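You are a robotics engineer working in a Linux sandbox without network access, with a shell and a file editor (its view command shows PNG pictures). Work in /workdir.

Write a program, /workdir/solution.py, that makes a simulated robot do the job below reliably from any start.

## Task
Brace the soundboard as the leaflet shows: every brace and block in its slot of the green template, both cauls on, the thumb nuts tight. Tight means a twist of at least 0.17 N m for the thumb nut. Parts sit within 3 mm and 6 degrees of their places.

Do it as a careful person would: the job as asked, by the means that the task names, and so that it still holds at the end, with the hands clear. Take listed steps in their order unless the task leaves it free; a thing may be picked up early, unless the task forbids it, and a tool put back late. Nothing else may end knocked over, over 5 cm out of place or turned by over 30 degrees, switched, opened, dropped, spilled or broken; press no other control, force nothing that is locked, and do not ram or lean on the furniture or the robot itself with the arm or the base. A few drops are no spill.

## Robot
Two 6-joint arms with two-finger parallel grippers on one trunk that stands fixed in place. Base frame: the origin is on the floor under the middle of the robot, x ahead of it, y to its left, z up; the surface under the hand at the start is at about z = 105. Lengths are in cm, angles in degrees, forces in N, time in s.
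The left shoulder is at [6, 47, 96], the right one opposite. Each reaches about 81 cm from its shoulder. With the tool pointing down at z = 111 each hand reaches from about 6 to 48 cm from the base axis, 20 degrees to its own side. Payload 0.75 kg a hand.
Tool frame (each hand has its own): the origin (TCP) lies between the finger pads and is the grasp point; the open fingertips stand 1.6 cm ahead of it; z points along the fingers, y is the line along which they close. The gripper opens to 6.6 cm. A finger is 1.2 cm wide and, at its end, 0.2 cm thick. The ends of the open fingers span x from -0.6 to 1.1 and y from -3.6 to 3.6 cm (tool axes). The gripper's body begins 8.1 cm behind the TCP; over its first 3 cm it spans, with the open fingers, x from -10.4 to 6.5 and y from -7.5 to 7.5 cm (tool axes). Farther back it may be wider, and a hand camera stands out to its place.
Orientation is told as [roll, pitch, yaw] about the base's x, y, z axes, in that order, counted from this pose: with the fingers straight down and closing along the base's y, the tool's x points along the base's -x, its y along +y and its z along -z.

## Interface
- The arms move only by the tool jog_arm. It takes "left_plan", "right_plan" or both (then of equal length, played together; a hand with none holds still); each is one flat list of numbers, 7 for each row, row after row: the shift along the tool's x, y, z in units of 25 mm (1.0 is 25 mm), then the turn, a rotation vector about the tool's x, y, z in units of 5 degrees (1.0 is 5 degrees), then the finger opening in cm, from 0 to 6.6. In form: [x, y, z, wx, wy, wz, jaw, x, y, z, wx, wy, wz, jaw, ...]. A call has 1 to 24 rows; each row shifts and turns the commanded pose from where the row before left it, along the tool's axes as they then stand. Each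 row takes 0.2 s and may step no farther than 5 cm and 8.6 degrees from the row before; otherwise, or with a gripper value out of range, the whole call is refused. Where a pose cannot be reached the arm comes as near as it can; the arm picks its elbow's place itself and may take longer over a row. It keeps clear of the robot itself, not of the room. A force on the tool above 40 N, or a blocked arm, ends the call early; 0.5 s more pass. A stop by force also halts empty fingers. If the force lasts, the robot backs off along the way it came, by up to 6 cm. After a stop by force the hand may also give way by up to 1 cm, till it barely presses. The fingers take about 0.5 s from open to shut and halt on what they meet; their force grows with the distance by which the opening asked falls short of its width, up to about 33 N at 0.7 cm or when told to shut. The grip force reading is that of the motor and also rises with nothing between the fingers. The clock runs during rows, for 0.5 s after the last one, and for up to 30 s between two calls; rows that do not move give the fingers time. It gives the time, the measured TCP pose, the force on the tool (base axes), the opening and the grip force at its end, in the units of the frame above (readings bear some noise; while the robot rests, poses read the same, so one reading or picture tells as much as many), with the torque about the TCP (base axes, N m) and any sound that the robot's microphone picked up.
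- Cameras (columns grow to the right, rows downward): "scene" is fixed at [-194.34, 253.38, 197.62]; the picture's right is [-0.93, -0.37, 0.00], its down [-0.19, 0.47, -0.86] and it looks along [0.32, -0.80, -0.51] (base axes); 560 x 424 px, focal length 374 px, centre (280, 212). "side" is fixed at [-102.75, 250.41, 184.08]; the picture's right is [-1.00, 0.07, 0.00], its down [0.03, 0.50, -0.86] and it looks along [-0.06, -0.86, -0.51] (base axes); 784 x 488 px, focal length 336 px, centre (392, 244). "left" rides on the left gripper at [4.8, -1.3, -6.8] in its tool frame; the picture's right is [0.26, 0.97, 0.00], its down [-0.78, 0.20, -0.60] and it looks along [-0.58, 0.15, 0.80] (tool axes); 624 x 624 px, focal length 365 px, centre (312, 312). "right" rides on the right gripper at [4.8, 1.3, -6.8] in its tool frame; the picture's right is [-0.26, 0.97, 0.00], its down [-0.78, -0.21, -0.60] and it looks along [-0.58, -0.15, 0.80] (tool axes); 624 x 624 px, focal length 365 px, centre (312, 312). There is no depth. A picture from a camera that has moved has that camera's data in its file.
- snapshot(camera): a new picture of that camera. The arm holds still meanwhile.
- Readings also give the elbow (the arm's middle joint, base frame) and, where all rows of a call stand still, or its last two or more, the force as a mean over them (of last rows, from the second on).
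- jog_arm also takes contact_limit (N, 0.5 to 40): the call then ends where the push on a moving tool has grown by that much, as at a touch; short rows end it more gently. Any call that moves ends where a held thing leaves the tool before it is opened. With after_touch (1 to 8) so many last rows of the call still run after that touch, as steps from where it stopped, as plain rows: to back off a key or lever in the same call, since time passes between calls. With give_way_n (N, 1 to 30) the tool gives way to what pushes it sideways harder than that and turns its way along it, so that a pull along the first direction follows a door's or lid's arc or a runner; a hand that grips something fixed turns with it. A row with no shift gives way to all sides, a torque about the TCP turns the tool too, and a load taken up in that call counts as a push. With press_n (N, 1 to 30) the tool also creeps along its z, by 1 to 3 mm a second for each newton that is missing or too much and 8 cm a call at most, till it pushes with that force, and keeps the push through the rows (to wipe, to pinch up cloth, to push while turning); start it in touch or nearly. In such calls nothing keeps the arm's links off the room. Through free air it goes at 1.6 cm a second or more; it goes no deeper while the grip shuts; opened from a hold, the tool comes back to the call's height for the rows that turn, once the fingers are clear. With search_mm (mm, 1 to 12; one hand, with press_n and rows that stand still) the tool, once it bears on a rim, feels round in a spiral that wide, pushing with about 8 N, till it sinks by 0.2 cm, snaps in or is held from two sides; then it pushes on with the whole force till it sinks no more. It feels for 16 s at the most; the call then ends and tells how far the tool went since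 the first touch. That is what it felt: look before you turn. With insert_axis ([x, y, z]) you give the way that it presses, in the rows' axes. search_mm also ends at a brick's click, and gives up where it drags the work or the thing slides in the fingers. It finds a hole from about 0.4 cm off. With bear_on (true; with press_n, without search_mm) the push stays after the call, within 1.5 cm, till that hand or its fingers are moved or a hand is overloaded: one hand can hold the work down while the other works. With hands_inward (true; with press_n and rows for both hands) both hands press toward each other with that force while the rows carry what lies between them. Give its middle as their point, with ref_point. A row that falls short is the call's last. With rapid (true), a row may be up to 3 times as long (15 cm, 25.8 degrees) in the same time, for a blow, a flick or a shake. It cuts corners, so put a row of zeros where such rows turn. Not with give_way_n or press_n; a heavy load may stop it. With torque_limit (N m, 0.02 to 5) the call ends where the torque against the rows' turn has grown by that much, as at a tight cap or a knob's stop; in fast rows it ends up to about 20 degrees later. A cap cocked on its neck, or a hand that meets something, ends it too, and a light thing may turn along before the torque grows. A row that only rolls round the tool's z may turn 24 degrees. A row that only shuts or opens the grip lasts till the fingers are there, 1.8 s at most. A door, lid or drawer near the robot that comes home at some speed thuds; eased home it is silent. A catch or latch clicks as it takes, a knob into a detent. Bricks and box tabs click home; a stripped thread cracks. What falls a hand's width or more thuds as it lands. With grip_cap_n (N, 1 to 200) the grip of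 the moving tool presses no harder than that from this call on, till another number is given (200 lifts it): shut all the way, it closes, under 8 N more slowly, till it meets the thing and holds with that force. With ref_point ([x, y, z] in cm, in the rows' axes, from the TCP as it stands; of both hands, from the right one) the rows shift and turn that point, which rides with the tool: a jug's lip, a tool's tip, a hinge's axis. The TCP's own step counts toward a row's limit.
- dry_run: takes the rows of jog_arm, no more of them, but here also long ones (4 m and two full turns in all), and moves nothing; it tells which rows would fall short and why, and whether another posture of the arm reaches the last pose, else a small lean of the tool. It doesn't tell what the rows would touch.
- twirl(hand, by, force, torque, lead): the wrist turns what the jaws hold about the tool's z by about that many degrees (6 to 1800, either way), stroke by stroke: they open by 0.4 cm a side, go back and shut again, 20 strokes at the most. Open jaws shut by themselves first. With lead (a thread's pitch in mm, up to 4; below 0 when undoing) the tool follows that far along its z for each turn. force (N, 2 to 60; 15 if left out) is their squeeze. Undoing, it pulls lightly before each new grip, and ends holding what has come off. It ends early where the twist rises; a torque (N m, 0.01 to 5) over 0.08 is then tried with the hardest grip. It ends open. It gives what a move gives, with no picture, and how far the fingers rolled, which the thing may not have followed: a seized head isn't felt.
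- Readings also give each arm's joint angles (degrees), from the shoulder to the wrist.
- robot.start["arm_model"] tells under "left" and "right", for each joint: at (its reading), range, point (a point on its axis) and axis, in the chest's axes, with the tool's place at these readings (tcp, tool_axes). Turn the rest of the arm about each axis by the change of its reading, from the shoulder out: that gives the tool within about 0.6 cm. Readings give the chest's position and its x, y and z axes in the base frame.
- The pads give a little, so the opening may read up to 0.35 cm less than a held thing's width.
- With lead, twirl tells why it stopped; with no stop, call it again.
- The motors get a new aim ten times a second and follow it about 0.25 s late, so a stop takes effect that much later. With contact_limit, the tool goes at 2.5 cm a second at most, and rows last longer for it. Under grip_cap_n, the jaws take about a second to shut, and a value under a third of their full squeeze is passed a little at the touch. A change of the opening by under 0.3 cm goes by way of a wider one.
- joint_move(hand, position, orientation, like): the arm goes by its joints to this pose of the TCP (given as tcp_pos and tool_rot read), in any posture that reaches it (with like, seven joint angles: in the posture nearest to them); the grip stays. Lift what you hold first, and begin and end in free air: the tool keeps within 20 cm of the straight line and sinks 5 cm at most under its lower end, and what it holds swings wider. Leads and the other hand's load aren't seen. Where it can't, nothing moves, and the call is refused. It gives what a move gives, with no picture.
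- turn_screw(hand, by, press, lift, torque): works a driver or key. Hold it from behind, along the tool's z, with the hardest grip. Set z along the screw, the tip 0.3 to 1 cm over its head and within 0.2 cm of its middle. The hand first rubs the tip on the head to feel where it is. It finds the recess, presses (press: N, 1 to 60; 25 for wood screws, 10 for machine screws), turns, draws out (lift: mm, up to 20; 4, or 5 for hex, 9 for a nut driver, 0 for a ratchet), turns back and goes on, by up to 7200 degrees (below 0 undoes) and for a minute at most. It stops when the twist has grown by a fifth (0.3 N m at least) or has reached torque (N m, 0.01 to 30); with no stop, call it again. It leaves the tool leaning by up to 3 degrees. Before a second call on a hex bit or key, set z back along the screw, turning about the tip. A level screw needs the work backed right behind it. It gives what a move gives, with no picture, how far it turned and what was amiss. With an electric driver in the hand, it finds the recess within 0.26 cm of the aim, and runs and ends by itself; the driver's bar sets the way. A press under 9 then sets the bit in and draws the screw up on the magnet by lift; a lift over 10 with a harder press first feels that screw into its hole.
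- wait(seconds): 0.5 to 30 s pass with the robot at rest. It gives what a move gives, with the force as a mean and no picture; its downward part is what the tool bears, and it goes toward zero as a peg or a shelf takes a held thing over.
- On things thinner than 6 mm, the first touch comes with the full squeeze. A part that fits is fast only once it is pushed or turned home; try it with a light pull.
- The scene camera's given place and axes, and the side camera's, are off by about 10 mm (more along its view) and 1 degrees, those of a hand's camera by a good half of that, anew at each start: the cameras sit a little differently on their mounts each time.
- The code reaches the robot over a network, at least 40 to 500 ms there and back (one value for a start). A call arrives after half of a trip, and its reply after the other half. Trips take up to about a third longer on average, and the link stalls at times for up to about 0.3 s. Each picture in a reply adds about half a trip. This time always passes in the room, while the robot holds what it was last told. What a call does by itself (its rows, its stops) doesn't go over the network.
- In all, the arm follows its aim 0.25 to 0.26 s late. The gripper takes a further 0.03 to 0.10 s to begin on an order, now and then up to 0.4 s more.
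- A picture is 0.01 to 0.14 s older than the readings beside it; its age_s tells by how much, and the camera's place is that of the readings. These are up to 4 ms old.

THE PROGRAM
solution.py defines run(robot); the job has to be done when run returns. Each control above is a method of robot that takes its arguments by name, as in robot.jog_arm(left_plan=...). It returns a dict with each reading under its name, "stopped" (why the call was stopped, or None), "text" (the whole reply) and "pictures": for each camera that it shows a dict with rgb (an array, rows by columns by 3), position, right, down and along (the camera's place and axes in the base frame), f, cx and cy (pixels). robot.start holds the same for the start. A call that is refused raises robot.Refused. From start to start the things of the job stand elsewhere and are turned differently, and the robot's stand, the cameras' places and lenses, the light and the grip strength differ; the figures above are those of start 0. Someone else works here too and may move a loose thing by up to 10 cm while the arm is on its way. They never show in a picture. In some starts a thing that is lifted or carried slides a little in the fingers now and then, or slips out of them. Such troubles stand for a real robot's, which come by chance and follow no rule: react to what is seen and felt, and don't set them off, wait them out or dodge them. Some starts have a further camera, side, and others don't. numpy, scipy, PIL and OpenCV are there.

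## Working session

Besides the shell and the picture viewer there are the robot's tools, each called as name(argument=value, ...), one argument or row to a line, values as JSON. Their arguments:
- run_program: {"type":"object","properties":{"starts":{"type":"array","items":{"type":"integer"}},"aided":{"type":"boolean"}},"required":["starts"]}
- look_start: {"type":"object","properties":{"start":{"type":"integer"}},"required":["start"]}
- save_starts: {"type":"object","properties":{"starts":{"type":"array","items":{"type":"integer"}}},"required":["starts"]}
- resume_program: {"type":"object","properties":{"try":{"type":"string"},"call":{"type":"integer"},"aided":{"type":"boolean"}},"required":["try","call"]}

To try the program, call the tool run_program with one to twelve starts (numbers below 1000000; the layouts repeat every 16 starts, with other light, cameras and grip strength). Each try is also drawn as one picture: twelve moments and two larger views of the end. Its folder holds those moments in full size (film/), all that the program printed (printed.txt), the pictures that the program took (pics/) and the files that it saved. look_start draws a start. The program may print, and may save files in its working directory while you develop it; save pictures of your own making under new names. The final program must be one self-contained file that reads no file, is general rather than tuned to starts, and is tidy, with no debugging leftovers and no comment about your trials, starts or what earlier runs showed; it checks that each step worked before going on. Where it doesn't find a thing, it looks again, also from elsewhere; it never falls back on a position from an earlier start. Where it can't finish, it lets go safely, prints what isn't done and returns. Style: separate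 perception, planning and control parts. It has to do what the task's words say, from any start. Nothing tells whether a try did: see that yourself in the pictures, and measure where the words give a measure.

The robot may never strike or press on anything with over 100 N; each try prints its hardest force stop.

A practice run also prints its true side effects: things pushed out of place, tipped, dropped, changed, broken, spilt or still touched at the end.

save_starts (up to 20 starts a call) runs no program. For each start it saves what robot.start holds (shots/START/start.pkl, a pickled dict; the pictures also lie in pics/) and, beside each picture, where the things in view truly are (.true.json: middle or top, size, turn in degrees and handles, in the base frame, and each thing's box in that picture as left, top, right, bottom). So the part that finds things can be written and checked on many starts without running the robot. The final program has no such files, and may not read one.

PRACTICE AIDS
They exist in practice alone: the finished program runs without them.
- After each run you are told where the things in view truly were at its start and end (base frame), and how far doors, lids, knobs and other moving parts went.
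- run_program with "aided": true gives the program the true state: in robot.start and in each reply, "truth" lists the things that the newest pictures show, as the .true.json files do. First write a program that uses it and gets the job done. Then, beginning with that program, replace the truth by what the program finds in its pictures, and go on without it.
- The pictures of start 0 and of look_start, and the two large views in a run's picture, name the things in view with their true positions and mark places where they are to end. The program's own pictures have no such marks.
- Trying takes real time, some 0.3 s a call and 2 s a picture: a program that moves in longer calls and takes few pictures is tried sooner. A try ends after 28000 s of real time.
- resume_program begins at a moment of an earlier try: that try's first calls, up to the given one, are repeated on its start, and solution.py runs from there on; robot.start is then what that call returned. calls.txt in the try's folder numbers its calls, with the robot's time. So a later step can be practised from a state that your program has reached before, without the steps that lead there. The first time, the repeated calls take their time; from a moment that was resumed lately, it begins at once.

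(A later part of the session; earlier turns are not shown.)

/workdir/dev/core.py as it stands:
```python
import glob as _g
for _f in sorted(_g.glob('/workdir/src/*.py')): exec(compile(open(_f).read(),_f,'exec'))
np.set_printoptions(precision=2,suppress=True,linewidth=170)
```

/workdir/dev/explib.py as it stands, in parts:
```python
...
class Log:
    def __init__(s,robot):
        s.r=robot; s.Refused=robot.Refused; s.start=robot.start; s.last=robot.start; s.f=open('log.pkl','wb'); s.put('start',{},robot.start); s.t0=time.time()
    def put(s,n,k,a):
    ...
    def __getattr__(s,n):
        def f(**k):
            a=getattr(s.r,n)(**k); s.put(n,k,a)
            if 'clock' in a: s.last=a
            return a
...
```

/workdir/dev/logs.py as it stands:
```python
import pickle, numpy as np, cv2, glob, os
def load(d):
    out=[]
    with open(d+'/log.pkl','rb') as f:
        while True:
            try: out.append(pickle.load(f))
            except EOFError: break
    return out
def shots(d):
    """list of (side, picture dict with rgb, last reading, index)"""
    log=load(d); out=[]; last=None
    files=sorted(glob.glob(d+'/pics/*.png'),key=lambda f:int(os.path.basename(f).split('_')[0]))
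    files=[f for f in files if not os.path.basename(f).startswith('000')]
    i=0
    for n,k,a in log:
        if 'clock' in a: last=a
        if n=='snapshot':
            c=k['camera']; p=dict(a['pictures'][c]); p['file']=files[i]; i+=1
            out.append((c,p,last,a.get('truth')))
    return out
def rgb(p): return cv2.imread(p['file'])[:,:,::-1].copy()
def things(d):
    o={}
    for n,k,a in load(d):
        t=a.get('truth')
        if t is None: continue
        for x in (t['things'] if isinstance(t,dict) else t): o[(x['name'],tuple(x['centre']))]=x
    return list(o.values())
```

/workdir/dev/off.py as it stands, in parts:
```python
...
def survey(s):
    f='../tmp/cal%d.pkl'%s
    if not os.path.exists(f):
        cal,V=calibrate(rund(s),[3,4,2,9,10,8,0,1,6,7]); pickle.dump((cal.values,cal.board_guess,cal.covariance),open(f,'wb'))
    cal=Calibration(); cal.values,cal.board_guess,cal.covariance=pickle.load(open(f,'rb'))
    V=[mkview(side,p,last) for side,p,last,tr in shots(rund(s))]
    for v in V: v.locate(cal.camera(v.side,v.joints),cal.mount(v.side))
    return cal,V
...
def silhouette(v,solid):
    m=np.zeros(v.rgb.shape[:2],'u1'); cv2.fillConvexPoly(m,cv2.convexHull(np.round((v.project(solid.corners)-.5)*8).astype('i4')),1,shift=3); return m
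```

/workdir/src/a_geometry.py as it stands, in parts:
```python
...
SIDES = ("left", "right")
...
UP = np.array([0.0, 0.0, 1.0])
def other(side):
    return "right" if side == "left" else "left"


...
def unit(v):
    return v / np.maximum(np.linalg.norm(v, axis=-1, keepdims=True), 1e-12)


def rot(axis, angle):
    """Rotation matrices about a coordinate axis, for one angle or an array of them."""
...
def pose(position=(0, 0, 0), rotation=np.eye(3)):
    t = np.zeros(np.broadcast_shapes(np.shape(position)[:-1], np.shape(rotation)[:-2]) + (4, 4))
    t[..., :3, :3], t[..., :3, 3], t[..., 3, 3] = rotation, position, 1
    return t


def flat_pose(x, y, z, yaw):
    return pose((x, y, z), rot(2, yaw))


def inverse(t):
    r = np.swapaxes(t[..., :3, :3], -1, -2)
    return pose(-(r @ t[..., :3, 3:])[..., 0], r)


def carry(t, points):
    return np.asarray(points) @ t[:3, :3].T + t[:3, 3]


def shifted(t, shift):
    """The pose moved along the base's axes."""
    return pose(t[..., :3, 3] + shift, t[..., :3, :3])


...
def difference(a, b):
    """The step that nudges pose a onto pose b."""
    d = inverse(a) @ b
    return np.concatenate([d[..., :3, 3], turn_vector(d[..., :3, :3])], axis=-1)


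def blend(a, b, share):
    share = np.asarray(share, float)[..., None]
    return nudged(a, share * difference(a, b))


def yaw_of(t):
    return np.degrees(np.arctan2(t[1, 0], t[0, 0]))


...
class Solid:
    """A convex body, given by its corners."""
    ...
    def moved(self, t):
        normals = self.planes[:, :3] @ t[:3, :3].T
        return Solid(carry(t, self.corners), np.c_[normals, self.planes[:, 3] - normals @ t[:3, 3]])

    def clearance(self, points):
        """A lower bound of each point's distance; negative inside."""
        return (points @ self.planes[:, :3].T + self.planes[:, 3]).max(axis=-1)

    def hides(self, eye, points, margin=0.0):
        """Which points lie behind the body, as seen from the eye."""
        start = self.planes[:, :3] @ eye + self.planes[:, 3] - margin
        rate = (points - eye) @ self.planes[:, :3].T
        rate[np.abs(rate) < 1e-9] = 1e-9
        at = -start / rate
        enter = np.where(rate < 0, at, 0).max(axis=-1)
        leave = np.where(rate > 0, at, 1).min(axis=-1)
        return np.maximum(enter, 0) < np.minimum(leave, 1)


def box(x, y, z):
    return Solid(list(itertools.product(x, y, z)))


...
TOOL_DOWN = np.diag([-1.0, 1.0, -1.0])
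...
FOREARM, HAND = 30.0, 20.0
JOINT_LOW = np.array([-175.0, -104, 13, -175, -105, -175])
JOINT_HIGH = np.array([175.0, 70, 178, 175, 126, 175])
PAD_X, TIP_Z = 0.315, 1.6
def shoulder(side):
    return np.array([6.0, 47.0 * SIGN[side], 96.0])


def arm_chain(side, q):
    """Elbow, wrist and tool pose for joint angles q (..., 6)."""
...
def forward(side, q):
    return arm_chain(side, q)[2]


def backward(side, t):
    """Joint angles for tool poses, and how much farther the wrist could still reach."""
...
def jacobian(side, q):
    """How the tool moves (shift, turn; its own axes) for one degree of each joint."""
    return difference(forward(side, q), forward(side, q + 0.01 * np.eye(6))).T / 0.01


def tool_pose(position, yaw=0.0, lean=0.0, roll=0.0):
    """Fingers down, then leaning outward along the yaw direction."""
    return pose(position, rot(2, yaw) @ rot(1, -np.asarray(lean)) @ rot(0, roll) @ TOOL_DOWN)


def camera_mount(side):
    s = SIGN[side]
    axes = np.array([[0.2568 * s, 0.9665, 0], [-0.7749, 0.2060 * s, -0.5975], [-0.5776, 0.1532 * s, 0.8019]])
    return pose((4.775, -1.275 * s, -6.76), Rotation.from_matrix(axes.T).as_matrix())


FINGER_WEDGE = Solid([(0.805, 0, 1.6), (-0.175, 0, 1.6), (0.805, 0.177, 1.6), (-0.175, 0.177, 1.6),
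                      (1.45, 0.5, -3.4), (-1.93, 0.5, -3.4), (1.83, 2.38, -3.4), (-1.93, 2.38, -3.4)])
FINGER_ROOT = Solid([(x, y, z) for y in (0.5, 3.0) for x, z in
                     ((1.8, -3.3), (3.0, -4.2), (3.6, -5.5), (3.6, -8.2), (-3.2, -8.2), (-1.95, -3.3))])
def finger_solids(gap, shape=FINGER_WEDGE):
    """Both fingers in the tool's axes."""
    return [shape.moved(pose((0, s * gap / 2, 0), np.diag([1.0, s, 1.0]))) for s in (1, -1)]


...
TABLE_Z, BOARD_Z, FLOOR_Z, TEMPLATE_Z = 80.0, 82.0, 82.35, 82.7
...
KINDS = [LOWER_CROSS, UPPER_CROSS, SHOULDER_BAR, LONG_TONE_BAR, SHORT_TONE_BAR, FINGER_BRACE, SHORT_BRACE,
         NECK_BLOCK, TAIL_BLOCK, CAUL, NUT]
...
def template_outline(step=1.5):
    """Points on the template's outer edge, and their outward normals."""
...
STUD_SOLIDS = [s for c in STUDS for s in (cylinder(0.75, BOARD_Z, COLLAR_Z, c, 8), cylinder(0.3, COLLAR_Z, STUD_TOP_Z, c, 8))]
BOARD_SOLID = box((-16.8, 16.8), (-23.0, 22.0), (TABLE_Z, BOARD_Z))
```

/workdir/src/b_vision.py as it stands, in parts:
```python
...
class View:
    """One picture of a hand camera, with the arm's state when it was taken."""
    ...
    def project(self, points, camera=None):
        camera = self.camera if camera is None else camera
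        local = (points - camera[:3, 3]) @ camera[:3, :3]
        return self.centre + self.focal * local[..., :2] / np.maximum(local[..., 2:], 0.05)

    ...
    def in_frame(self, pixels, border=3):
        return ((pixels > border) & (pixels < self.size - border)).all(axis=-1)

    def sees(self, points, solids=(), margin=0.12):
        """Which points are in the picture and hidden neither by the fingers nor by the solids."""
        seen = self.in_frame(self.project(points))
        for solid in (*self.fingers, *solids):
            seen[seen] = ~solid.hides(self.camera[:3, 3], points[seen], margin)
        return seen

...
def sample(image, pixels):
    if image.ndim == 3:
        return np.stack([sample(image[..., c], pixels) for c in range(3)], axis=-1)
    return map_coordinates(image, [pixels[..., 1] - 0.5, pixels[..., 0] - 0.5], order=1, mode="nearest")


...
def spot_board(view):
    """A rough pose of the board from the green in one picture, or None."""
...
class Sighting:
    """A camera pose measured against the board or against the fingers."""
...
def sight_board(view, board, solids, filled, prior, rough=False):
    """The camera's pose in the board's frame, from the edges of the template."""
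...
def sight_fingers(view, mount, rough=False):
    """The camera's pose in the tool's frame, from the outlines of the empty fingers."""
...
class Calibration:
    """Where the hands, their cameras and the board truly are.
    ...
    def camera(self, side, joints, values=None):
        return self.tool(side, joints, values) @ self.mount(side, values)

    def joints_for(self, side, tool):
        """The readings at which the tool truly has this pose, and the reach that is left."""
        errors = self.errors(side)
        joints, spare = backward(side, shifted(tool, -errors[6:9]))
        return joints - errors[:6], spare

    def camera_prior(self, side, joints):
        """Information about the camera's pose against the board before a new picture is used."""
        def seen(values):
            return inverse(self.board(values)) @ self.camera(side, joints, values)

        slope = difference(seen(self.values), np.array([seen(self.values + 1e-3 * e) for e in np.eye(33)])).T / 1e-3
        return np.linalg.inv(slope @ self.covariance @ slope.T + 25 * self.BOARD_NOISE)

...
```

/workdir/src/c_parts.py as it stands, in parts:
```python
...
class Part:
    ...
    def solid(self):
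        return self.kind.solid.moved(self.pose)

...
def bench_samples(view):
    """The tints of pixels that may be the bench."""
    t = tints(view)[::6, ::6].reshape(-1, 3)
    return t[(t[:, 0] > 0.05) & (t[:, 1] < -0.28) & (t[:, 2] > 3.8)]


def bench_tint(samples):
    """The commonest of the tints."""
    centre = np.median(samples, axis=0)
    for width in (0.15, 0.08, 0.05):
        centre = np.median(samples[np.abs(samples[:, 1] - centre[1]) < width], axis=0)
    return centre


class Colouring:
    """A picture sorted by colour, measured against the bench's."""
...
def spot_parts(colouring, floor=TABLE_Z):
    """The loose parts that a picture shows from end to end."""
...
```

View /workdir/tmp/a.png

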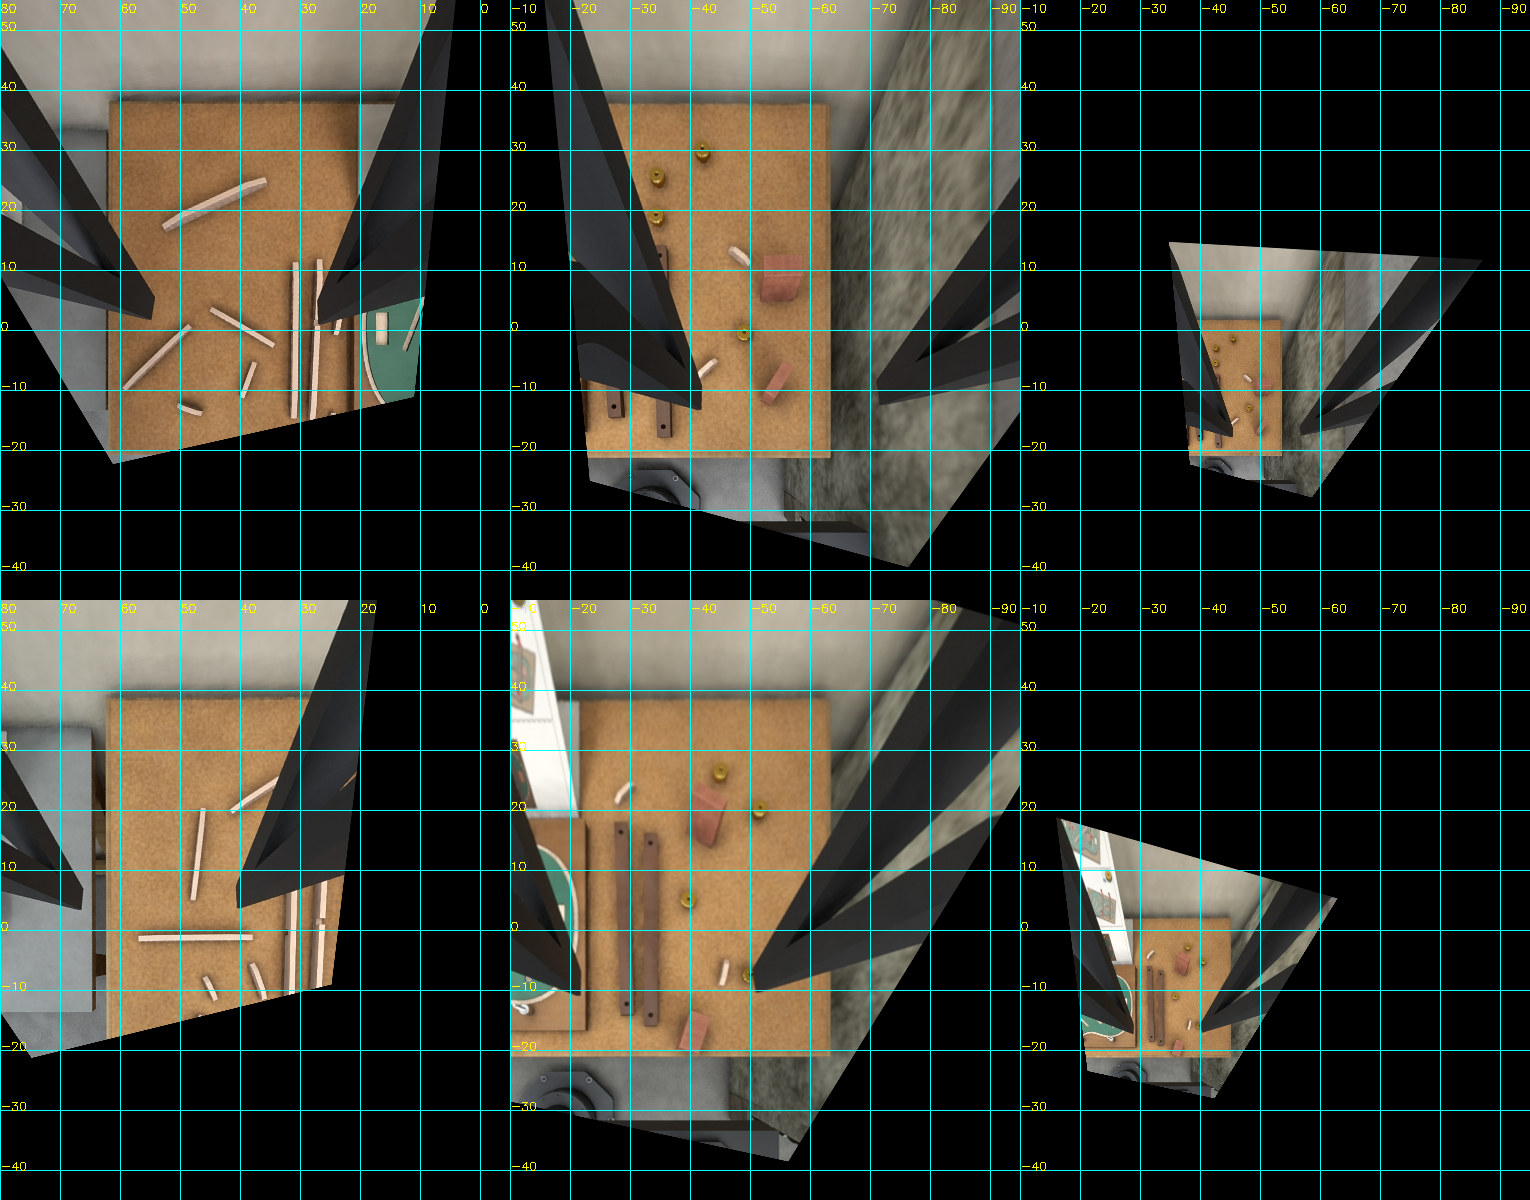

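```bash
cd /workdir
cat > src/d_scene.py <<'E'


# --- What is where ---------------------------------------------------------------------------------

HALF_TURN = flat_pose(0, 0, 0, 180)
LEAFLET_SOLID = Solid([(x, y, z) for y in (-22, 21) for x, z in ((17.8, TABLE_Z), (26, 107), (38, 107), (38, TABLE_Z))])
GRID, GRID_ORIGIN, GRID_SHAPE = 0.2, np.array([0.0, -90.0]), (600, 900)


def grid_cells(points):
    """Row and column of points in the maps of the bench."""
    cells = ((points[..., :2] - GRID_ORIGIN) / GRID).astype(int)
    return np.clip(cells[..., 0], 0, GRID_SHAPE[0] - 1), np.clip(cells[..., 1], 0, GRID_SHAPE[1] - 1)


def paint(grid, points, value):
    """Sets the cells within the hull of the points."""
    corners = np.round(((points[:, 1::-1] - GRID_ORIGIN[::-1]) / GRID - 0.5) * 8).astype(np.int32)
    cv2.fillConvexPoly(grid, cv2.convexHull(corners), float(value), shift=3)


def grown(grid, margin):
    return cv2.dilate(grid, cv2.getStructuringElement(cv2.MORPH_ELLIPSE, (2 * round(margin / GRID) + 1,) * 2))


class Scene:
    """All that the pictures have shown so far."""

    def __init__(self):
        self.calibration = Calibration()
        self.board_found = False
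        self.parts = []
        self.filled = []
        self.tint_samples = {side: np.zeros((0, 3)) for side in SIDES}
        self.bare = np.zeros(GRID_SHAPE, np.uint8)

    @property
    def board(self):
        return self.calibration.board()

    def locate(self, view):
        view.locate(self.calibration.camera(view.side, view.joints), self.calibration.mount(view.side))

    def solids(self, without=None):
        return [p.solid for p in self.parts if p is not without]

    def studs(self):
        return [s.moved(self.board) for s in STUD_SOLIDS]

    def count_sightings(self, side, on_board):
        return sum(s.side == side and s.on_board == on_board for s in self.calibration.sightings)

    def learn_fingers(self, view):
        sighting = sight_fingers(view, self.calibration.mount(view.side), not self.count_sightings(view.side, False))
        if sighting:
            self.calibration.add(sighting)
            self.locate(view)
        return bool(sighting)

    def learn_board(self, view, solids=()):
        """Uses the template's edges, where the picture shows them, to refine the calibration."""
        calibration = self.calibration
        if not self.board_found:
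            guess = spot_board(view)
            if guess is None:
                return False
            calibration.board_guess = guess
        prior = calibration.camera_prior(view.side, view.joints)
        rough = np.sqrt(np.diag(np.linalg.inv(prior))[3:]).max() > 0.5
        sighting = sight_board(view, self.board, self.solids() + list(solids), self.filled, prior, rough)
        if sighting:
            self.board_found = True
            calibration.add(sighting)
            self.locate(view)
        return bool(sighting)

    def learn_tint(self, view):
        self.tint_samples[view.side] = np.vstack([self.tint_samples[view.side], bench_samples(view)[::3]])

    def colouring(self, view):
        return Colouring(view, bench_tint(self.tint_samples[view.side]), [BOARD_SOLID.moved(self.board)])

    def learn_parts(self, view):
        """Notes the loose parts in a picture, and forgets those that are gone. Gives the ones seen."""
        colouring = self.colouring(view)
        self.mark_bare(view, colouring.bare)
        for part in [p for p in self.parts if not p.placed]:
            area = view.silhouette(part.solid) & ~colouring.hidden
            if view.sees(part.solid.corners).mean() > 0.4 and area.sum() > 60 and colouring.bare[area].mean() > 0.8:
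                self.parts.remove(part)
        return [self.merge(found) for found in spot_parts(colouring) if found.distance < 62]

    def merge(self, found):
        for part in [p for p in self.parts if not p.placed]:
            if np.linalg.norm(part.centre - found.centre) > 1.4:
                continue
            same = part.kind is found.kind
            if same:
                if part.pose[:3, 0] @ found.pose[:3, 0] < 0:
                    found.pose, found.notch_votes = found.pose @ HALF_TURN, -found.notch_votes
                part.notch_votes += found.notch_votes
            if found.distance < max(part.distance, 30):
                part.kind, part.pose, part.distance = found.kind, found.pose, found.distance
                part.notch_votes = part.notch_votes if same else found.notch_votes
            return part
        self.parts.append(found)
        return found

    def mark_bare(self, view, bare):
        rows, columns = np.mgrid[2:GRID_SHAPE[0]:5, 2:GRID_SHAPE[1]:5]
        ground = np.dstack([GRID_ORIGIN[0] + GRID * (rows + 0.5), GRID_ORIGIN[1] + GRID * (columns + 0.5), rows * 0 + TABLE_Z])
        pixels = view.project(ground)
        seen = view.in_frame(pixels) & (np.linalg.norm(ground - view.camera[:3, 3], axis=2) < 65)
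        seen &= sample(cv2.erode(bare.astype(np.uint8), np.ones((5, 5))), pixels) > 0
        self.bare |= cv2.resize(seen.astype(np.uint8), GRID_SHAPE[::-1], interpolation=cv2.INTER_NEAREST)

    def bench_limits(self):
        """The least and greatest x and y of the bench, in the board's frame."""
        cells = np.argwhere(cv2.erode(self.bare, np.ones((11, 11)))[::5, ::5])
        if len(cells) < 500:
            return np.array([-20.0, -60.0]), np.array([36.0, 60.0])
        points = carry(inverse(self.board), np.c_[GRID_ORIGIN + 5 * GRID * cells, np.zeros(len(cells))])[:, :2]
        return np.percentile(points, 0.2, axis=0) - 1, np.percentile(points, 99.8, axis=0) + 1

    def relief(self, without=None):
        """The height of everything on and round the bench."""
        heights = np.full(GRID_SHAPE, TABLE_Z, np.float32)
        low, high = self.bench_limits()
        outline = template_outline()[0]
        tops = [(BOARD_SOLID.corners, BOARD_Z), (np.c_[outline, np.zeros(len(outline))], TEMPLATE_Z),
                (box((-60, 60), (low[1] - 40, low[1] - 1), (0, 1)).corners, 106),
                (box((-60, 60), (high[1] + 12, high[1] + 40), (0, 1)).corners, 106),
                (box((high[0] + 1, 70), (-99, 99), (0, 1)).corners, 200)]
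        tops += [(box((17.8 + 0.3 * (z - TABLE_Z), 38), (-22, 21), (0, 1)).corners, z + 1) for z in range(80, 107)]
        tops = [(carry(self.board, corners), z) for corners, z in tops]
        tops += [(s.corners, s.corners[:, 2].max()) for s in self.solids(without) + self.studs()]
        for corners, z in sorted(tops, key=lambda top: top[1]):
            paint(heights, corners, z)
        return Relief(heights)


class Relief:
    """A height map, also widened by a small and by a large margin."""

    def __init__(self, heights):
        self.exact, self.close, self.wide = heights, grown(heights, 0.2), grown(heights, 1.2)

    def headroom(self, points, level):
        """The least height of a set of points (..., n, 3) above one of the maps."""
        return (points[..., 2] - level[grid_cells(points)]).min(axis=-1)
E
cat > src/e_planning.py <<'E'


# ======================================================================================
# Planning: grasps, viewpoints and routes
# ======================================================================================

HAND_SOLIDS = [box((-3.3, 3.6), (-7.5, 7.5), (-13, -8.1)), box((3.0, 6.5), (-3.3, 3.3), (-10.5, -6.6)),
               box((-10.4, -3), (-4, 4), (-14, -8.1)), box((-4, 4), (-4, 4), (-24, -13))]
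LEAST_SPARE = 0.35


def skin(solid, spacing):
    """Points spread over a convex body's surface."""
    points = [solid.corners]
    for a, b, c in solid.corners[ConvexHull(solid.corners).simplices]:
        n = int(np.ceil(max(np.linalg.norm(a - b), np.linalg.norm(a - c), np.linalg.norm(b - c)) / spacing * 2))
        points.append([(i * a + j * b + (n - i - j) * c) / n for i in range(n + 1) for j in range(n + 1 - i)])
    points = np.vstack(points)
    return points[np.unique(np.round(points / spacing), axis=0, return_index=True)[1]]


WEDGE_SKIN = np.vstack([skin(FINGER_WEDGE, 0.45), skin(FINGER_ROOT, 1.5)])
BODY_SKIN = np.vstack([skin(s, 1.8) for s in HAND_SOLIDS])
PART_SKIN = {kind: skin(kind.solid, 1.0) for kind in KINDS}


def finger_skin(gap):
    return np.vstack([(WEDGE_SKIN + (0, gap / 2, 0)) * (1, s, 1) for s in (1, -1)])


def carry_all(poses, points):
    return points @ np.swapaxes(poses[..., :3, :3], -1, -2) + poses[..., None, :3, 3]


def spare_reach(calibration, side, tools):
    """How much farther the wrist could reach at these poses; below zero where they are out of range."""
    joints, spare = calibration.joints_for(side, tools)
    within = ((joints > JOINT_LOW + 3) & (joints < JOINT_HIGH - (3, 0.5, 3, 3, 3, 3))).all(axis=-1)
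    return np.where(within, spare, -1.0)


def hand_is_clear(relief, tool, gaps, margin=0.1):
    """Whether the fingers, at each of these openings, and the hand's body touch nothing."""
    return (all(relief.headroom(carry(tool, finger_skin(gap)), relief.close) > margin for gap in gaps)
            and relief.headroom(carry(tool, BODY_SKIN), relief.wide) > 0.3)


@dataclass
class Grasp:
    """The tool's pose in the part's frame, and the part's width between the fingers."""
    tool: np.ndarray
    width: float
    cost: float

    @property
    def opening(self):
        return min(self.width + 1.2, 6.6)


def pinch(point, yaw, lean):
    """The tool pose that puts the middle of the fingertips on a point."""
    tool = tool_pose((0, 0, 0), yaw, lean)
    return shifted(tool, np.asarray(point) - carry(tool, (PAD_X, 0, TIP_Z)))


def grasps_of(kind):
    length, width, height = kind.size
    offsets, yaws, foot = [0.0], (0, 180), {"brace": 0.55, "block": 2.2, "caul": 0.3, "nut": 0.3}[kind.family]
    if kind.family in ("brace", "caul"):
        offsets = [u for u in np.arange(-9, 9.1, 1.5) if abs(u) <= 0.27 * length - 1 or not u]
        offsets = [u for u in offsets if not kind.notch or abs(u - kind.notch) > 1.4]
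    else:
        yaws = (0, 90, 180, 270) if kind.family == "block" else range(0, 360, 15)
    grasps = []
    for u, yaw, lean in itertools.product(offsets, yaws, range(-25, 56, 5)):
        crosswise = kind.family == "block" and yaw % 180
        tool = pinch((u, 0, foot + 0.49 * abs(np.sin(np.radians(lean)))), yaw, lean)
        cost = (lean / (30 if lean > 0 else 15)) ** 2 + (u / 4) ** 2 + 0.7 * bool(crosswise)
        grasps.append(Grasp(tool, length if crosswise else width, cost))
    return grasps


GRASPS = {kind: grasps_of(kind) for kind in KINDS}


def posture_costs(calibration, side, tools):
    """How awkward it is to work at these poses; infinite where they are out of reach."""
    spare = spare_reach(calibration, side, tools)
    joints = calibration.joints_for(side, tools)[0]
    costs = 1.0 / np.maximum(spare, 0.1) + (joints[..., 5] / 150) ** 4 + (joints[..., 3] / 70) ** 2
    return np.where(spare > LEAST_SPARE, costs, np.inf)


@dataclass
class Carry:
    """One arm takes the part with this grasp and sets it down at this pose."""
    side: str
    grasp: Grasp
    goal: np.ndarray
    cost: float


def best_carry(scene, relief, kind, start, goals, sides=SIDES):
    """The easiest way to bring a part from a pose to one of the goals in one go, or None."""
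    grasps = GRASPS[kind]
    tools, own = np.array([g.tool for g in grasps]), np.array([g.cost for g in grasps])
    costs = np.array([own + posture_costs(scene.calibration, side, start @ tools)
                      + posture_costs(scene.calibration, side, np.array(goals)[:, None] @ tools) for side in sides])
    for index in np.argsort(costs, axis=None)[:400]:
        s, goal, g = np.unravel_index(index, costs.shape)
        grasp = grasps[g]
        if np.isinf(costs[s, goal, g]):
            break
        if all(hand_is_clear(relief, at @ grasp.tool, (grasp.width + 0.4, grasp.opening)) for at in (start, goals[goal])):
            return Carry(sides[s], grasp, goals[goal], costs[s, goal, g])
    return None


def arm_solids(calibration, side, joints):
    """An arm's hand and links, coarsely."""
    tool = calibration.tool(side, joints)
    elbow, wrist, _ = arm_chain(side, joints)
    cube = box((-4.5, 4.5), (-4.5, 4.5), (-4.5, 4.5)).corners
    return ([s.moved(tool) for s in HAND_SOLIDS + [box((-2, 3.6), (-6, 6), (-8.1, 1.6))]]
            + [Solid(np.vstack([cube + a, cube + b])) for a, b in ((elbow, wrist), (shoulder(side), elbow))])


def within_reach(calibration, side, tools):
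    """The poses, each drawn in towards the shoulder as far as it must be to be reached."""
    tools = np.array(tools)
    for _ in range(4):
        lack = np.maximum(LEAST_SPARE + 0.3 - calibration.joints_for(side, tools)[1], 0)
        inward = unit((shoulder(side) - tools[..., :3, 3] + HAND * tools[..., :3, 2]) * (1, 1, 0))
        tools = shifted(tools, inward * lack[..., None])
    return tools


def straight(a, b, shift=3.0, angle=6.0):
    """Poses along the straight way from a to b, without a."""
    step = difference(a, b)
    count = int(max(1, np.ceil(np.linalg.norm(step[:3]) / shift), np.ceil(np.linalg.norm(step[3:]) / angle)))
    return blend(a, b, np.arange(1, count + 1) / count)


def plan_route(calibration, side, start, goal, points, relief, others):
    """Poses that take the tool up, across as low as is safe, and down to the goal; None if no way is clear.

    The points (tool axes) are those of the hand and of what it holds.
    """
    for lift in (0, 2, 4, 6, 9, 13, 18, 24):
        level = min(start[2, 3], goal[2, 3]) + lift
        ends = [shifted(t, UP * max(0, level - t[2, 3])) for t in (start, goal)]
        ends = [e if e[2, 3] == t[2, 3] else within_reach(calibration, side, e) for e, t in zip(ends, (start, goal))]
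        joints = [calibration.joints_for(side, t)[0] for t in ends]
        share = np.linspace(0, 1, 61)
        across = calibration.tool(side, joints[0] + share[:, None] * (joints[1] - joints[0]))
        floor = ends[0][2, 3] + share * (ends[1][2, 3] - ends[0][2, 3])
        across[1:-1] = within_reach(calibration, side, shifted(across, UP * (floor - across[:, 2, 3])[:, None]))[1:-1]
        swept = carry_all(across, points)
        if relief.headroom(swept, relief.wide).min() < 1.2 or spare_reach(calibration, side, across[1:]).min() < 0:
            continue
        if any(solid.clearance(swept[::3, ::4]).min() < 2.0 for solid in others):
            continue
        steps = difference(across[:-1], across[1:])
        effort = np.maximum(np.linalg.norm(steps[:, :3], axis=1) / 3.6, np.linalg.norm(steps[:, 3:], axis=1) / 6.8)
        effort = np.concatenate([[0], np.cumsum(effort)])
        picks = np.searchsorted(effort, np.linspace(0, effort[-1] - 1e-9, int(effort[-1]) + 2)[1:])
        rise = list(straight(start, ends[0])) if ends[0][2, 3] > start[2, 3] else []
        fall = list(straight(ends[1], goal)) if ends[1][2, 3] > goal[2, 3] else []
        return rise + list(across[np.unique(np.r_[picks, 60])]) + fall
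    return None


def plan_looks(scene, side, points, near, distance, relief, others, slant=0.0):
    """Tool poses from which the open hand's camera shows the points well, the best first.

    Wanted are a pose close to the given one, about that distance, and a view about that far from the vertical.
    """
    calibration = scene.calibration
    mount = calibration.mount(side)
    eye, middle = mount[:3, 3], points.mean(axis=0)
    heading = yaw_of(near @ pose(rotation=TOOL_DOWN))
    options = np.array(list(itertools.product(range(-90, 91, 15), range(-20, 41, 10), (8, 20, 32), (1, 1.3, 1.7, 2.2, 3))))
    yaw, lean, ahead, farther = options.T
    aim = unit(np.c_[-np.sin(np.radians(ahead)), -eye[1] / 12 + 0 * ahead, np.cos(np.radians(ahead))])
    tools = tool_pose(middle, heading + yaw, lean)
    tools = tools @ pose(-eye - aim * (distance * farther)[:, None])
    cameras = tools @ mount
    local = carry_all(inverse(cameras), points)
    seen = (np.abs(local[..., :2]) < 0.8 * local[..., 2:]).all(axis=-1)
    in_tool = carry_all(inverse(tools), points)
    for finger in finger_solids(6.6) + finger_solids(6.6, FINGER_ROOT):
        seen &= ~finger.hides(eye, in_tool, 0.4)
    travel = difference(near, tools)
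    steepness = np.degrees(np.arccos(unit(cameras[:, :3, 3] - middle)[:, 2]))
    costs = (12 * (1 - seen.mean(axis=1)) + 2 * np.log(farther) + ((steepness - slant) / 40) ** 2
             + np.linalg.norm(travel[:, :3], axis=1) / 40 + np.linalg.norm(travel[:, 3:], axis=1) / 60)
    costs[spare_reach(calibration, side, tools) < 0.6] = np.inf
    hand = np.vstack([BODY_SKIN, finger_skin(6.6)[::5]])
    blockers = [s for s in scene.solids() + others if s.clearance(points).min() > 0.05]
    ranked = []
    for n in np.argsort(costs)[:120]:
        swept = carry(tools[n], hand)
        if np.isinf(costs[n]) or len(ranked) == 12:
            break
        if relief.headroom(swept, relief.wide) > 1.5 and all(s.clearance(swept).min() > 3 for s in others):
            hidden = np.any([s.hides(cameras[n, :3, 3], points) for s in blockers], axis=0).mean() if blockers else 0
            ranked.append((costs[n] + 10 * hidden, n))
    return [tools[n] for _, n in sorted(ranked)]
E
cat > src/f_control.py <<'E'


# ======================================================================================
# Control: moving an arm whose joints sag and stick
# ======================================================================================

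class Setback(Exception):
    """A step didn't work; the caller looks again and retries."""


def read_pose(position, angles):
    roll, pitch, yaw = angles
    return pose(position, rot(2, yaw) @ rot(1, pitch) @ rot(0, roll) @ TOOL_DOWN)


def pose_angles(t):
    return Rotation.from_matrix(t[:3, :3] @ TOOL_DOWN).as_euler("xyz", degrees=True).tolist()


def refined_joints(side, joints, tool):
    """The coarse joint readings, corrected to give the finely read pose."""
    weight = np.array([1 / 0.01] * 3 + [1 / 0.06] * 3)
    slope = jacobian(side, joints) * weight[:, None]
    miss = difference(forward(side, joints), tool) * weight
    return joints + np.linalg.solve(slope.T @ slope + np.eye(6) / 0.3 ** 2, slope.T @ miss)


class Arm:
    """One arm, moved through true tool poses.

    A joint rests behind its command by an amount that depends on the way it last turned; each command is led by that.
    """

    def __init__(self, robot, side, calibration):
        self.robot, self.side, self.calibration = robot, side, calibration
        self.read(robot.start)
        self.command = forward(side, self.joints)
        self.command_known = False
        self.aim = self.joints
        self.rising = np.zeros(6, bool)
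        self.trim = np.zeros((2, 6))
        self.jaw = 6.6
        self.stopped = None

    def read(self, reply):
        def value(name):
            return np.array(reply[f"{self.side}_{name}"])

        self.joints = refined_joints(self.side, np.delete(value("joint angles"), 2), read_pose(value("tcp_pos"), value("tool_rot")))
        self.gap, self.force, self.torque = float(value("finger_gap")), value("force"), value("wrist_torque")
        self.stopped = reply.get("stopped")

    @property
    def tool(self):
        return self.calibration.tool(self.side, self.joints)

    def lag(self, joints):
        """By how much each joint comes to rest above its command."""
        rising = np.array([-0.15, 0.3, 0.0, -0.15, -0.2, -0.15]) + self.trim[1]
        falling = np.array([0.15, 1.9, 1.0, 0.15, 0.15, 0.15]) + self.trim[0]
        return np.where(self.rising, rising, falling)

    def follow(self, tools, jaw=None, in_touch=False, **options):
        """Moves through the poses, one to a row. Tells whether it got to the end."""
        self.jaw = self.jaw if jaw is None else jaw
        self.aim = self.aim if in_touch else self.joints
        commands = []
        for joints in self.calibration.joints_for(self.side, np.array(tools))[0]:
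            change = joints - self.aim
            self.rising = np.where(np.abs(change) > 0.01, change > 0, self.rising)
            self.aim = joints
            commands.append(forward(self.side, joints - self.lag(joints)))
        return self.send(commands, **options)

    def send(self, commands, jaws=None, **options):
        rows = []
        for command, jaw in zip(commands, jaws or [self.jaw] * len(commands)):
            for part in straight(self.command, command, 4.9, 8.5):
                step = difference(self.command, part)
                rows.append([*(step[:3] / 2.5), *(step[3:] / 5), jaw])
                self.command = part
        for first in range(0, len(rows), 24):
            plan = np.ravel(rows[first:first + 24]).tolist()
            self.read(self.robot.jog_arm(**{f"{self.side}_plan": plan}, **options))
            if self.stopped:
                self.aim, self.command_known = self.joints, False
                self.command = forward(self.side, self.joints - self.lag(self.joints))
                return False
        return True

    def set_jaw(self, jaw, **options):
        self.jaw = jaw
        return self.send([self.command], **options)

    def anchor(self):
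        """Makes the commanded pose known again. The hand has to be in free air."""
        if not self.command_known:
            command = forward(self.side, self.joints - self.lag(self.joints))
            self.read(self.robot.joint_move(hand=self.side, position=command[:3, 3].tolist(), orientation=pose_angles(command),
                                            like=np.insert(self.joints, 2, 0).tolist()))
            self.command, self.command_known = command, True

    def learn_lag(self, share):
        self.trim[self.rising.astype(int), range(6)] += share * np.clip(self.joints - self.aim, -0.7, 0.7)

    def settle(self, tool, within=0.15, tries=3):
        """Corrects the pose, in free air, till the TCP is that near."""
        for _ in range(tries):
            miss = difference(self.tool, tool)
            if np.linalg.norm(miss[:3]) < within and np.linalg.norm(miss[3:]) < 4 * within:
                break
            self.learn_lag(0.7)
            self.follow([tool])

    def snapshot(self):
        picture = self.robot.snapshot(camera=self.side)["pictures"][self.side]
        axes = Rotation.from_matrix(np.array([picture["right"], picture["down"], picture["along"]]).T).as_matrix()
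        tool = pose(np.array(picture["position"]), axes) @ inverse(camera_mount(self.side))
        self.joints = refined_joints(self.side, self.joints, tool)
        return View(self.side, picture, self.joints, self.gap)
E
python - <<'E'
s=open('/workdir/src/a_geometry.py').read()
s=s.replace('''        at = -start / rate''','''        at = -start / rate''')
open('/workdir/src/a_geometry.py','w').write(s)
E
cd dev; python - <<'E'
from logs import *
l=load('../runs/004_start0')
for n,k,a in l:
    if n=='snapshot': print(a['pictures']); break
E
cat ../runs/004_start0/calls.txt | head -5
```

```text
{'left': {'position': array([ 28.81,  40.84, 120.34]), 'right': array([-0.2511,  0.9672,  0.0381]), 'down': array([0.8677, 0.2075, 0.4517]), 'along': array([ 0.4289,  0.1466, -0.8914]), 'f': 364.9, 'cx': 312.0, 'cy': 312.0, 'age_s': 0.044}}
1 1.0 s jog_arm
2 1.9 s jog_arm
3 4.7 s jog_arm
4 6.7 s jog_arm
5 7.8 s jog_arm
```

```bash
cd /workdir; cat > src/g_rig.py <<'E'


# ======================================================================================
# Skills: looking, travelling, picking up and setting down
# ======================================================================================

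def rest_pose(side):
    return tool_pose((30, 40 * SIGN[side], 112), 0, -10)


class Rig:
    """Both arms and what they know of the scene."""

    def __init__(self, robot):
        self.scene = Scene()
        self.calibration = self.scene.calibration
        self.arms = {side: Arm(robot, side, self.calibration) for side in SIDES}

    def other_arm(self, side):
        return arm_solids(self.calibration, other(side), self.arms[other(side)].joints)

    def travel(self, side, goal, jaw=None, part=None, hold=None):
        """Takes the tool to a pose by a clear route; hold is the carried part's pose in the tool's frame."""
        arm = self.arms[side]
        points = np.vstack([finger_skin(arm.gap)[::3], finger_skin(arm.gap if jaw is None else jaw)[::3], BODY_SKIN]
                           + ([carry(hold, PART_SKIN[part.kind])] if part else []))
        relief = self.scene.relief(part)
        route = plan_route(self.calibration, side, arm.tool, goal, points, relief, self.other_arm(side))
        if route is None and not self.at_rest(other(side)):
            self.rest(other(side))
            route = plan_route(self.calibration, side, arm.tool, goal, points, relief, self.other_arm(side))
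        if route is None:
            raise Setback("no clear way")
        if not arm.follow(route + [goal], jaw):
            raise Setback(arm.stopped)
        arm.anchor()

    def at_rest(self, side):
        return np.linalg.norm(self.arms[side].tool[:3, 3] - rest_pose(side)[:3, 3]) < 4

    def rest(self, side):
        if not self.at_rest(side):
            self.travel(side, rest_pose(side))

    def look(self, side, part=None):
        """Takes a picture and learns from it where the board is."""
        view = self.arms[side].snapshot()
        self.scene.locate(view)
        self.scene.learn_board(view, self.other_arm(side) + ([part] if part else []))
        return view

    def glide(self, side, goal):
        """A move high above everything, for when the scene isn't known yet."""
        arm = self.arms[side]
        start, end = (self.calibration.joints_for(side, t)[0] for t in (arm.tool, goal))
        count = len(straight(arm.tool, goal)) + 1
        way = self.calibration.tool(side, np.linspace(start, end, count + 1)[1:])
        heights = np.linspace(arm.tool[2, 3], goal[2, 3], count + 1)[1:]
        arm.follow(list(shifted(way, UP * (heights - way[:, 2, 3])[:, None])) + [goal], 6.6)

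    def find_board(self):
        scene = self.scene
        for side in SIDES:
            arm = self.arms[side]
            arm.follow(straight(arm.tool, shifted(arm.tool, UP * max(1, 114 - arm.tool[2, 3]))))
            arm.anchor()
        for side in SIDES:
            s = SIGN[side]
            self.glide(other(side), rest_pose(other(side)))
            places = [(38, 14, -30, -10), (44, 8, -50, 5), (34, 24, -20, -5), (30, 4, -15, 0), (48, 20, -60, 10), (28, 30, -45, 10)]
            for x, y, yaw, lean in places:
                self.glide(side, tool_pose((x, s * y, 112), s * yaw, lean))
                view = self.arms[side].snapshot()
                scene.locate(view)
                scene.learn_tint(view)
                scene.learn_fingers(view)
                scene.learn_board(view)
                if scene.count_sightings(side, True) >= 2:
                    break
            else:
                raise Setback("the board isn't to be seen")
            for x, y, z, yaw, lean in ((-9, 8, 97, -75, 20), (-8, 12, 98, 15, -10)):
                goal = scene.board @ tool_pose((x, s * y, z), s * yaw, lean)
                self.glide(side, within_reach(self.calibration, side, goal))
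                self.look(side)
            self.glide(side, shifted(self.arms[side].tool, (-8, 8 * s, 112 - self.arms[side].tool[2, 3])))

    def survey(self, side, places):
        """Looks over one half of the bench from places given in the board's frame."""
        s = SIGN[side]
        for x, y, z, yaw, lean in places:
            goal = self.scene.board @ tool_pose((x, s * y, z), s * yaw, lean)
            self.travel(side, within_reach(self.calibration, side, goal), 6.6)
            view = self.look(side)
            self.scene.learn_tint(view)
            self.scene.learn_parts(view)

    def look_at(self, side, points, near, distance, slant=15.0):
        """Brings the open hand to where it sees the points, and takes a picture."""
        for goal in plan_looks(self.scene, side, points, near, distance, self.scene.relief(), self.other_arm(side), slant)[:4]:
            try:
                self.travel(side, goal, 6.6)
            except Setback:
                if self.arms[side].stopped:
                    raise
                continue
            return self.look(side)
        raise Setback("no place to look from")
E
cat > dev/x.py <<'E'
"""experiment helpers, exec'd after core"""
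import pickle,time,os
from explib import Log
_out=open('notes.txt','a')
def say(*a):
    print(*a,file=_out); _out.flush()
_snap=Arm.snapshot
VIEWS=[]
def _s(self):
    v=_snap(self); VIEWS.append(v); return v
Arm.snapshot=_s
_send=Arm.send
LAG=[]
def _sd(self,commands,jaws=None,**o):
    k=self.command_known; q0=self.joints
    r=_send(self,commands,jaws,**o)
    LAG.append((self.side,k and r,self.rising.copy(),q0,self.joints,backward(self.side,self.command)[0],self.aim,self.force,self.gap))
    if self.stopped: say('STOP',self.side,self.stopped)
    return r
Arm.send=_sd
def ncalls(rig): return rig.arms['left'].robot.n
def dump(rig,name):
    sc=rig.scene; c=sc.calibration
    d=dict(cal=(c.values,c.board_guess,c.covariance,[(s.side,s.joints,s.camera,s.covariance,s.on_board) for s in c.sightings]),
      parts=[{**p.__dict__,'kind':p.kind.name} for p in sc.parts],scene={k:v for k,v in sc.__dict__.items() if k not in('calibration','parts')},
      arms={s:{k:v for k,v in a.__dict__.items() if k not in('robot','calibration')} for s,a in rig.arms.items()},lag=LAG,
      views=[(v.side,v.joints,v.gap,v.focal) for v in VIEWS],call=ncalls(rig))
    pickle.dump(d,open(name+'.pkl','wb')); say('DUMP',name,'call',ncalls(rig),'clock',rig.arms['left'].robot.last['clock'])
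def restore_scene(sc,d):
    c=sc.calibration; c.values,c.board_guess,c.covariance,S=d['cal']; c.sightings=[Sighting(*s) for s in S]
    K={k.name:k for k in KINDS}; sc.parts=[]
    for p in d['parts']:
        q=Part(K[p['kind']],p['pose']); q.__dict__.update({**p,'kind':K[p['kind']]}); sc.parts.append(q)
    sc.__dict__.update(d['scene'])
def restore(rig,f):
    d=pickle.load(open(f,'rb')); restore_scene(rig.scene,d)
    for s,a in rig.arms.items(): a.__dict__.update(d['arms'][s])
    rig.arms['left'].robot.n=d['call']
def f6(a): return ' '.join('%.2f'%x for x in a)
E
python - <<'E'
s=open('/workdir/dev/explib.py').read()
s=s.replace("s.r=robot; s.Refused","s.n=0; s.r=robot; s.Refused").replace("a=getattr(s.r,n)(**k); s.put","s.n+=1; a=getattr(s.r,n)(**k); s.put")
open('/workdir/dev/explib.py','w').write(s)
E
cat > solution.py <<'E'
import sys; sys.path.insert(0,'/workdir/dev')
exec(open('/workdir/dev/core.py').read()); exec(open('/workdir/dev/x.py').read())
def run(robot):
    r=Log(robot); rig=Rig(r); sc=rig.scene
    rig.find_board(); say('board',f6(sc.board[:2,3]))
    rig.survey('right',[(-17,28,112,0,-10),(-17,40,112,0,-10),(-2,46,110,0,0)])
    rig.survey('left',[(-17,27,112,0,-10),(-17,39,112,0,-10),(-17,51,112,0,-10),(-2,44,110,0,0)])
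    for p in sc.parts: say(p.kind.name,f6(p.pose[:2,3]),round(yaw_of(p.pose)),round(p.distance),round(p.notch_votes,1))
    dump(rig,'survey')
    print(len(sc.parts),[k.name for k in KINDS if sum(p.kind is k for p in sc.parts)!=k.count])
E
```

```text
(no output)
```

run_program(
  starts=[0,11],
  aided=true,
)

```text
start 0: the program ran to its end; ended at 60 s after 38 calls; force stops 0; side effects: none; picture: runs/009_start0/film.png
truly, at the start (base frame, cm): lower cross brace middle [47.8, 35.2, 80.8], turned -3.0 degrees; upper cross brace middle [48.3, 38.6, 80.8], turned -1.0 degrees; long tone bar middle [45.5, 61.2, 80.6], turned -46.0 degrees; short tone bar middle [50.5, 47.2, 80.6], turned -120.0 degrees; shoulder bar middle [70.7, 51.8, 80.8], turned -65.0 degrees; finger brace middle [33.4, 32.3, 80.6], turned 0.0 degrees; short brace middle [37.1, 55.8, 80.6], turned -110.0 degrees; finger brace middle [41.9, 46.2, 80.6], turned -20.0 degrees; short brace middle [51.3, 31.6, 80.6], turned -9.0 degrees; neck block middle [56.5, -46.7, 83.0], turned -179.0 degrees; tail block middle [40.1, -46.1, 83.2], turned -122.0 degrees; walnut caul middle [51.1, -19.4, 80.7], turned 4.0 degrees; walnut caul middle [47.9, -28.0, 80.7], turned 1.0 degrees; thumb nut middle [49.3, -41.4, 80.7], turned -39.0 degrees; bracing board middle [50.0, 7.0, 83.3], turned -90.0 degrees
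truly, at the end (base frame, cm): lower cross brace middle [47.8, 35.2, 80.8], turned -3.0 degrees; upper cross brace middle [48.3, 38.6, 80.8], turned -1.0 degrees; long tone bar middle [45.5, 61.2, 80.6], turned -46.0 degrees; short tone bar middle [50.5, 47.2, 80.6], turned -120.0 degrees; shoulder bar middle [70.7, 51.8, 80.8], turned -65.0 degrees; short brace middle [37.1, 55.8, 80.6], turned -110.0 degrees; short brace middle [62.1, -40.6, 80.6], turned -129.0 degrees; finger brace middle [41.9, 46.2, 80.6], turned -20.0 degrees; short brace middle [51.3, 31.6, 80.6], turned -9.0 degrees; short brace middle [43.7, -35.3, 80.6], turned -48.0 degrees; neck block middle [56.5, -46.7, 83.0], turned -179.0 degrees; tail block middle [40.1, -46.1, 83.2], turned -122.0 degrees; walnut caul middle [51.1, -19.4, 80.7], turned 4.0 degrees; walnut caul middle [47.9, -28.0, 80.7], turned 1.0 degrees; thumb nut middle [49.3, -41.4, 80.7], turned -39.0 degrees; thumb nut middle [78.9, -34.6, 80.7], turned 43.0 degrees
19 []

start 11: the program ran to its end; ended at 75 s after 39 calls; force stops 1, the hardest at 40 N; side effects: none; picture: runs/009_start11/film.png
truly, at the start (base frame, cm): lower cross brace middle [50.1, 24.6, 80.8], turned 0.0 degrees; upper cross brace middle [46.4, 51.4, 80.8], turned 18.0 degrees; long tone bar middle [41.2, 35.9, 80.6], turned 3.0 degrees; short tone bar middle [63.5, 34.2, 80.6], turned 75.0 degrees; shoulder bar middle [41.1, 31.0, 80.8], turned -11.0 degrees; finger brace middle [70.1, 22.1, 80.6], turned 176.0 degrees; short brace middle [54.1, 29.0, 80.6], turned -30.0 degrees; finger brace middle [40.6, 42.2, 80.6], turned -99.0 degrees; neck block middle [37.8, -45.6, 83.0], turned -18.0 degrees; tail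 block middle [36.9, -56.6, 83.2], turned -23.0 degrees; walnut caul middle [53.1, -29.6, 80.7], turned -1.0 degrees; walnut caul middle [48.0, -34.7, 80.7], turned 0.0 degrees; thumb nut middle [49.4, -59.7, 80.7], turned -110.0 degrees; thumb nut middle [31.8, -43.5, 80.7], turned -151.0 degrees; bracing board middle [50.0, -3.0, 83.3], turned -90.0 degrees
truly, at the end (base frame, cm): lower cross brace middle [50.1, 24.6, 80.8], turned 0.0 degrees; upper cross brace middle [46.4, 51.4, 80.8], turned 18.0 degrees; long tone bar middle [41.2, 35.9, 80.6], turned 3.0 degrees; short tone bar middle [63.5, 34.2, 80.6], turned 75.0 degrees; shoulder bar middle [41.1, 31.0, 80.8], turned -11.0 degrees; short brace middle [54.1, 29.0, 80.6], turned -30.0 degrees; short brace middle [51.4, -51.9, 80.6], turned -61.0 degrees; finger brace middle [40.6, 42.2, 80.6], turned -99.0 degrees; short brace middle [49.2, 42.3, 80.6], turned 103.0 degrees; short brace middle [50.7, -40.7, 80.6], turned 129.0 degrees; neck block middle [37.8, -45.6, 83.0], turned -18.0 degrees; tail block middle [36.9, -56.6, 83.2], turned -23.0 degrees; walnut caul middle [53.1, -29.6, 80.7], turned -1.0 degrees; walnut caul middle [48.0, -34.7, 80.7], turned 0.0 degrees; thumb nut middle [45.3, -40.7, 80.7], turned -120.0 degrees; thumb nut middle [49.4, -59.7, 80.7], turned -110.0 degrees
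19 []
```

```bash
cd /workdir; ls runs | tail -2; cat runs/009_start0/notes.txt
```

```text
009_start0
009_start11
board 49.33 7.20
neck block 55.47 -46.94 91 40 0.0
caul 46.89 -28.31 1 44 0.0
caul 50.23 -19.73 4 45 0.0
short brace 42.75 -35.55 132 42 0.0
thumb nut 48.30 -41.63 165 38 0.0
short brace 61.06 -40.90 51 42 0.0
thumb nut 67.33 -27.45 178 56 0.0
thumb nut 73.77 -27.58 -179 60 0.0
tail block 39.20 -46.36 -32 43 0.0
thumb nut 77.78 -34.82 16 52 0.0
finger brace 32.76 32.07 0 40 0.0
lower cross brace 47.19 34.99 177 44 -1.0
upper cross brace 47.68 38.40 179 45 0.0
finger brace 41.21 46.04 160 43 0.0
short brace 50.59 31.44 170 44 0.0
short tone bar 49.82 47.04 60 39 0.0
shoulder bar 70.12 51.54 114 60 0.0
short brace 36.44 55.66 71 41 0.0
long tone bar 44.90 61.00 134 39 0.0
DUMP survey call 38 clock 59.9
```

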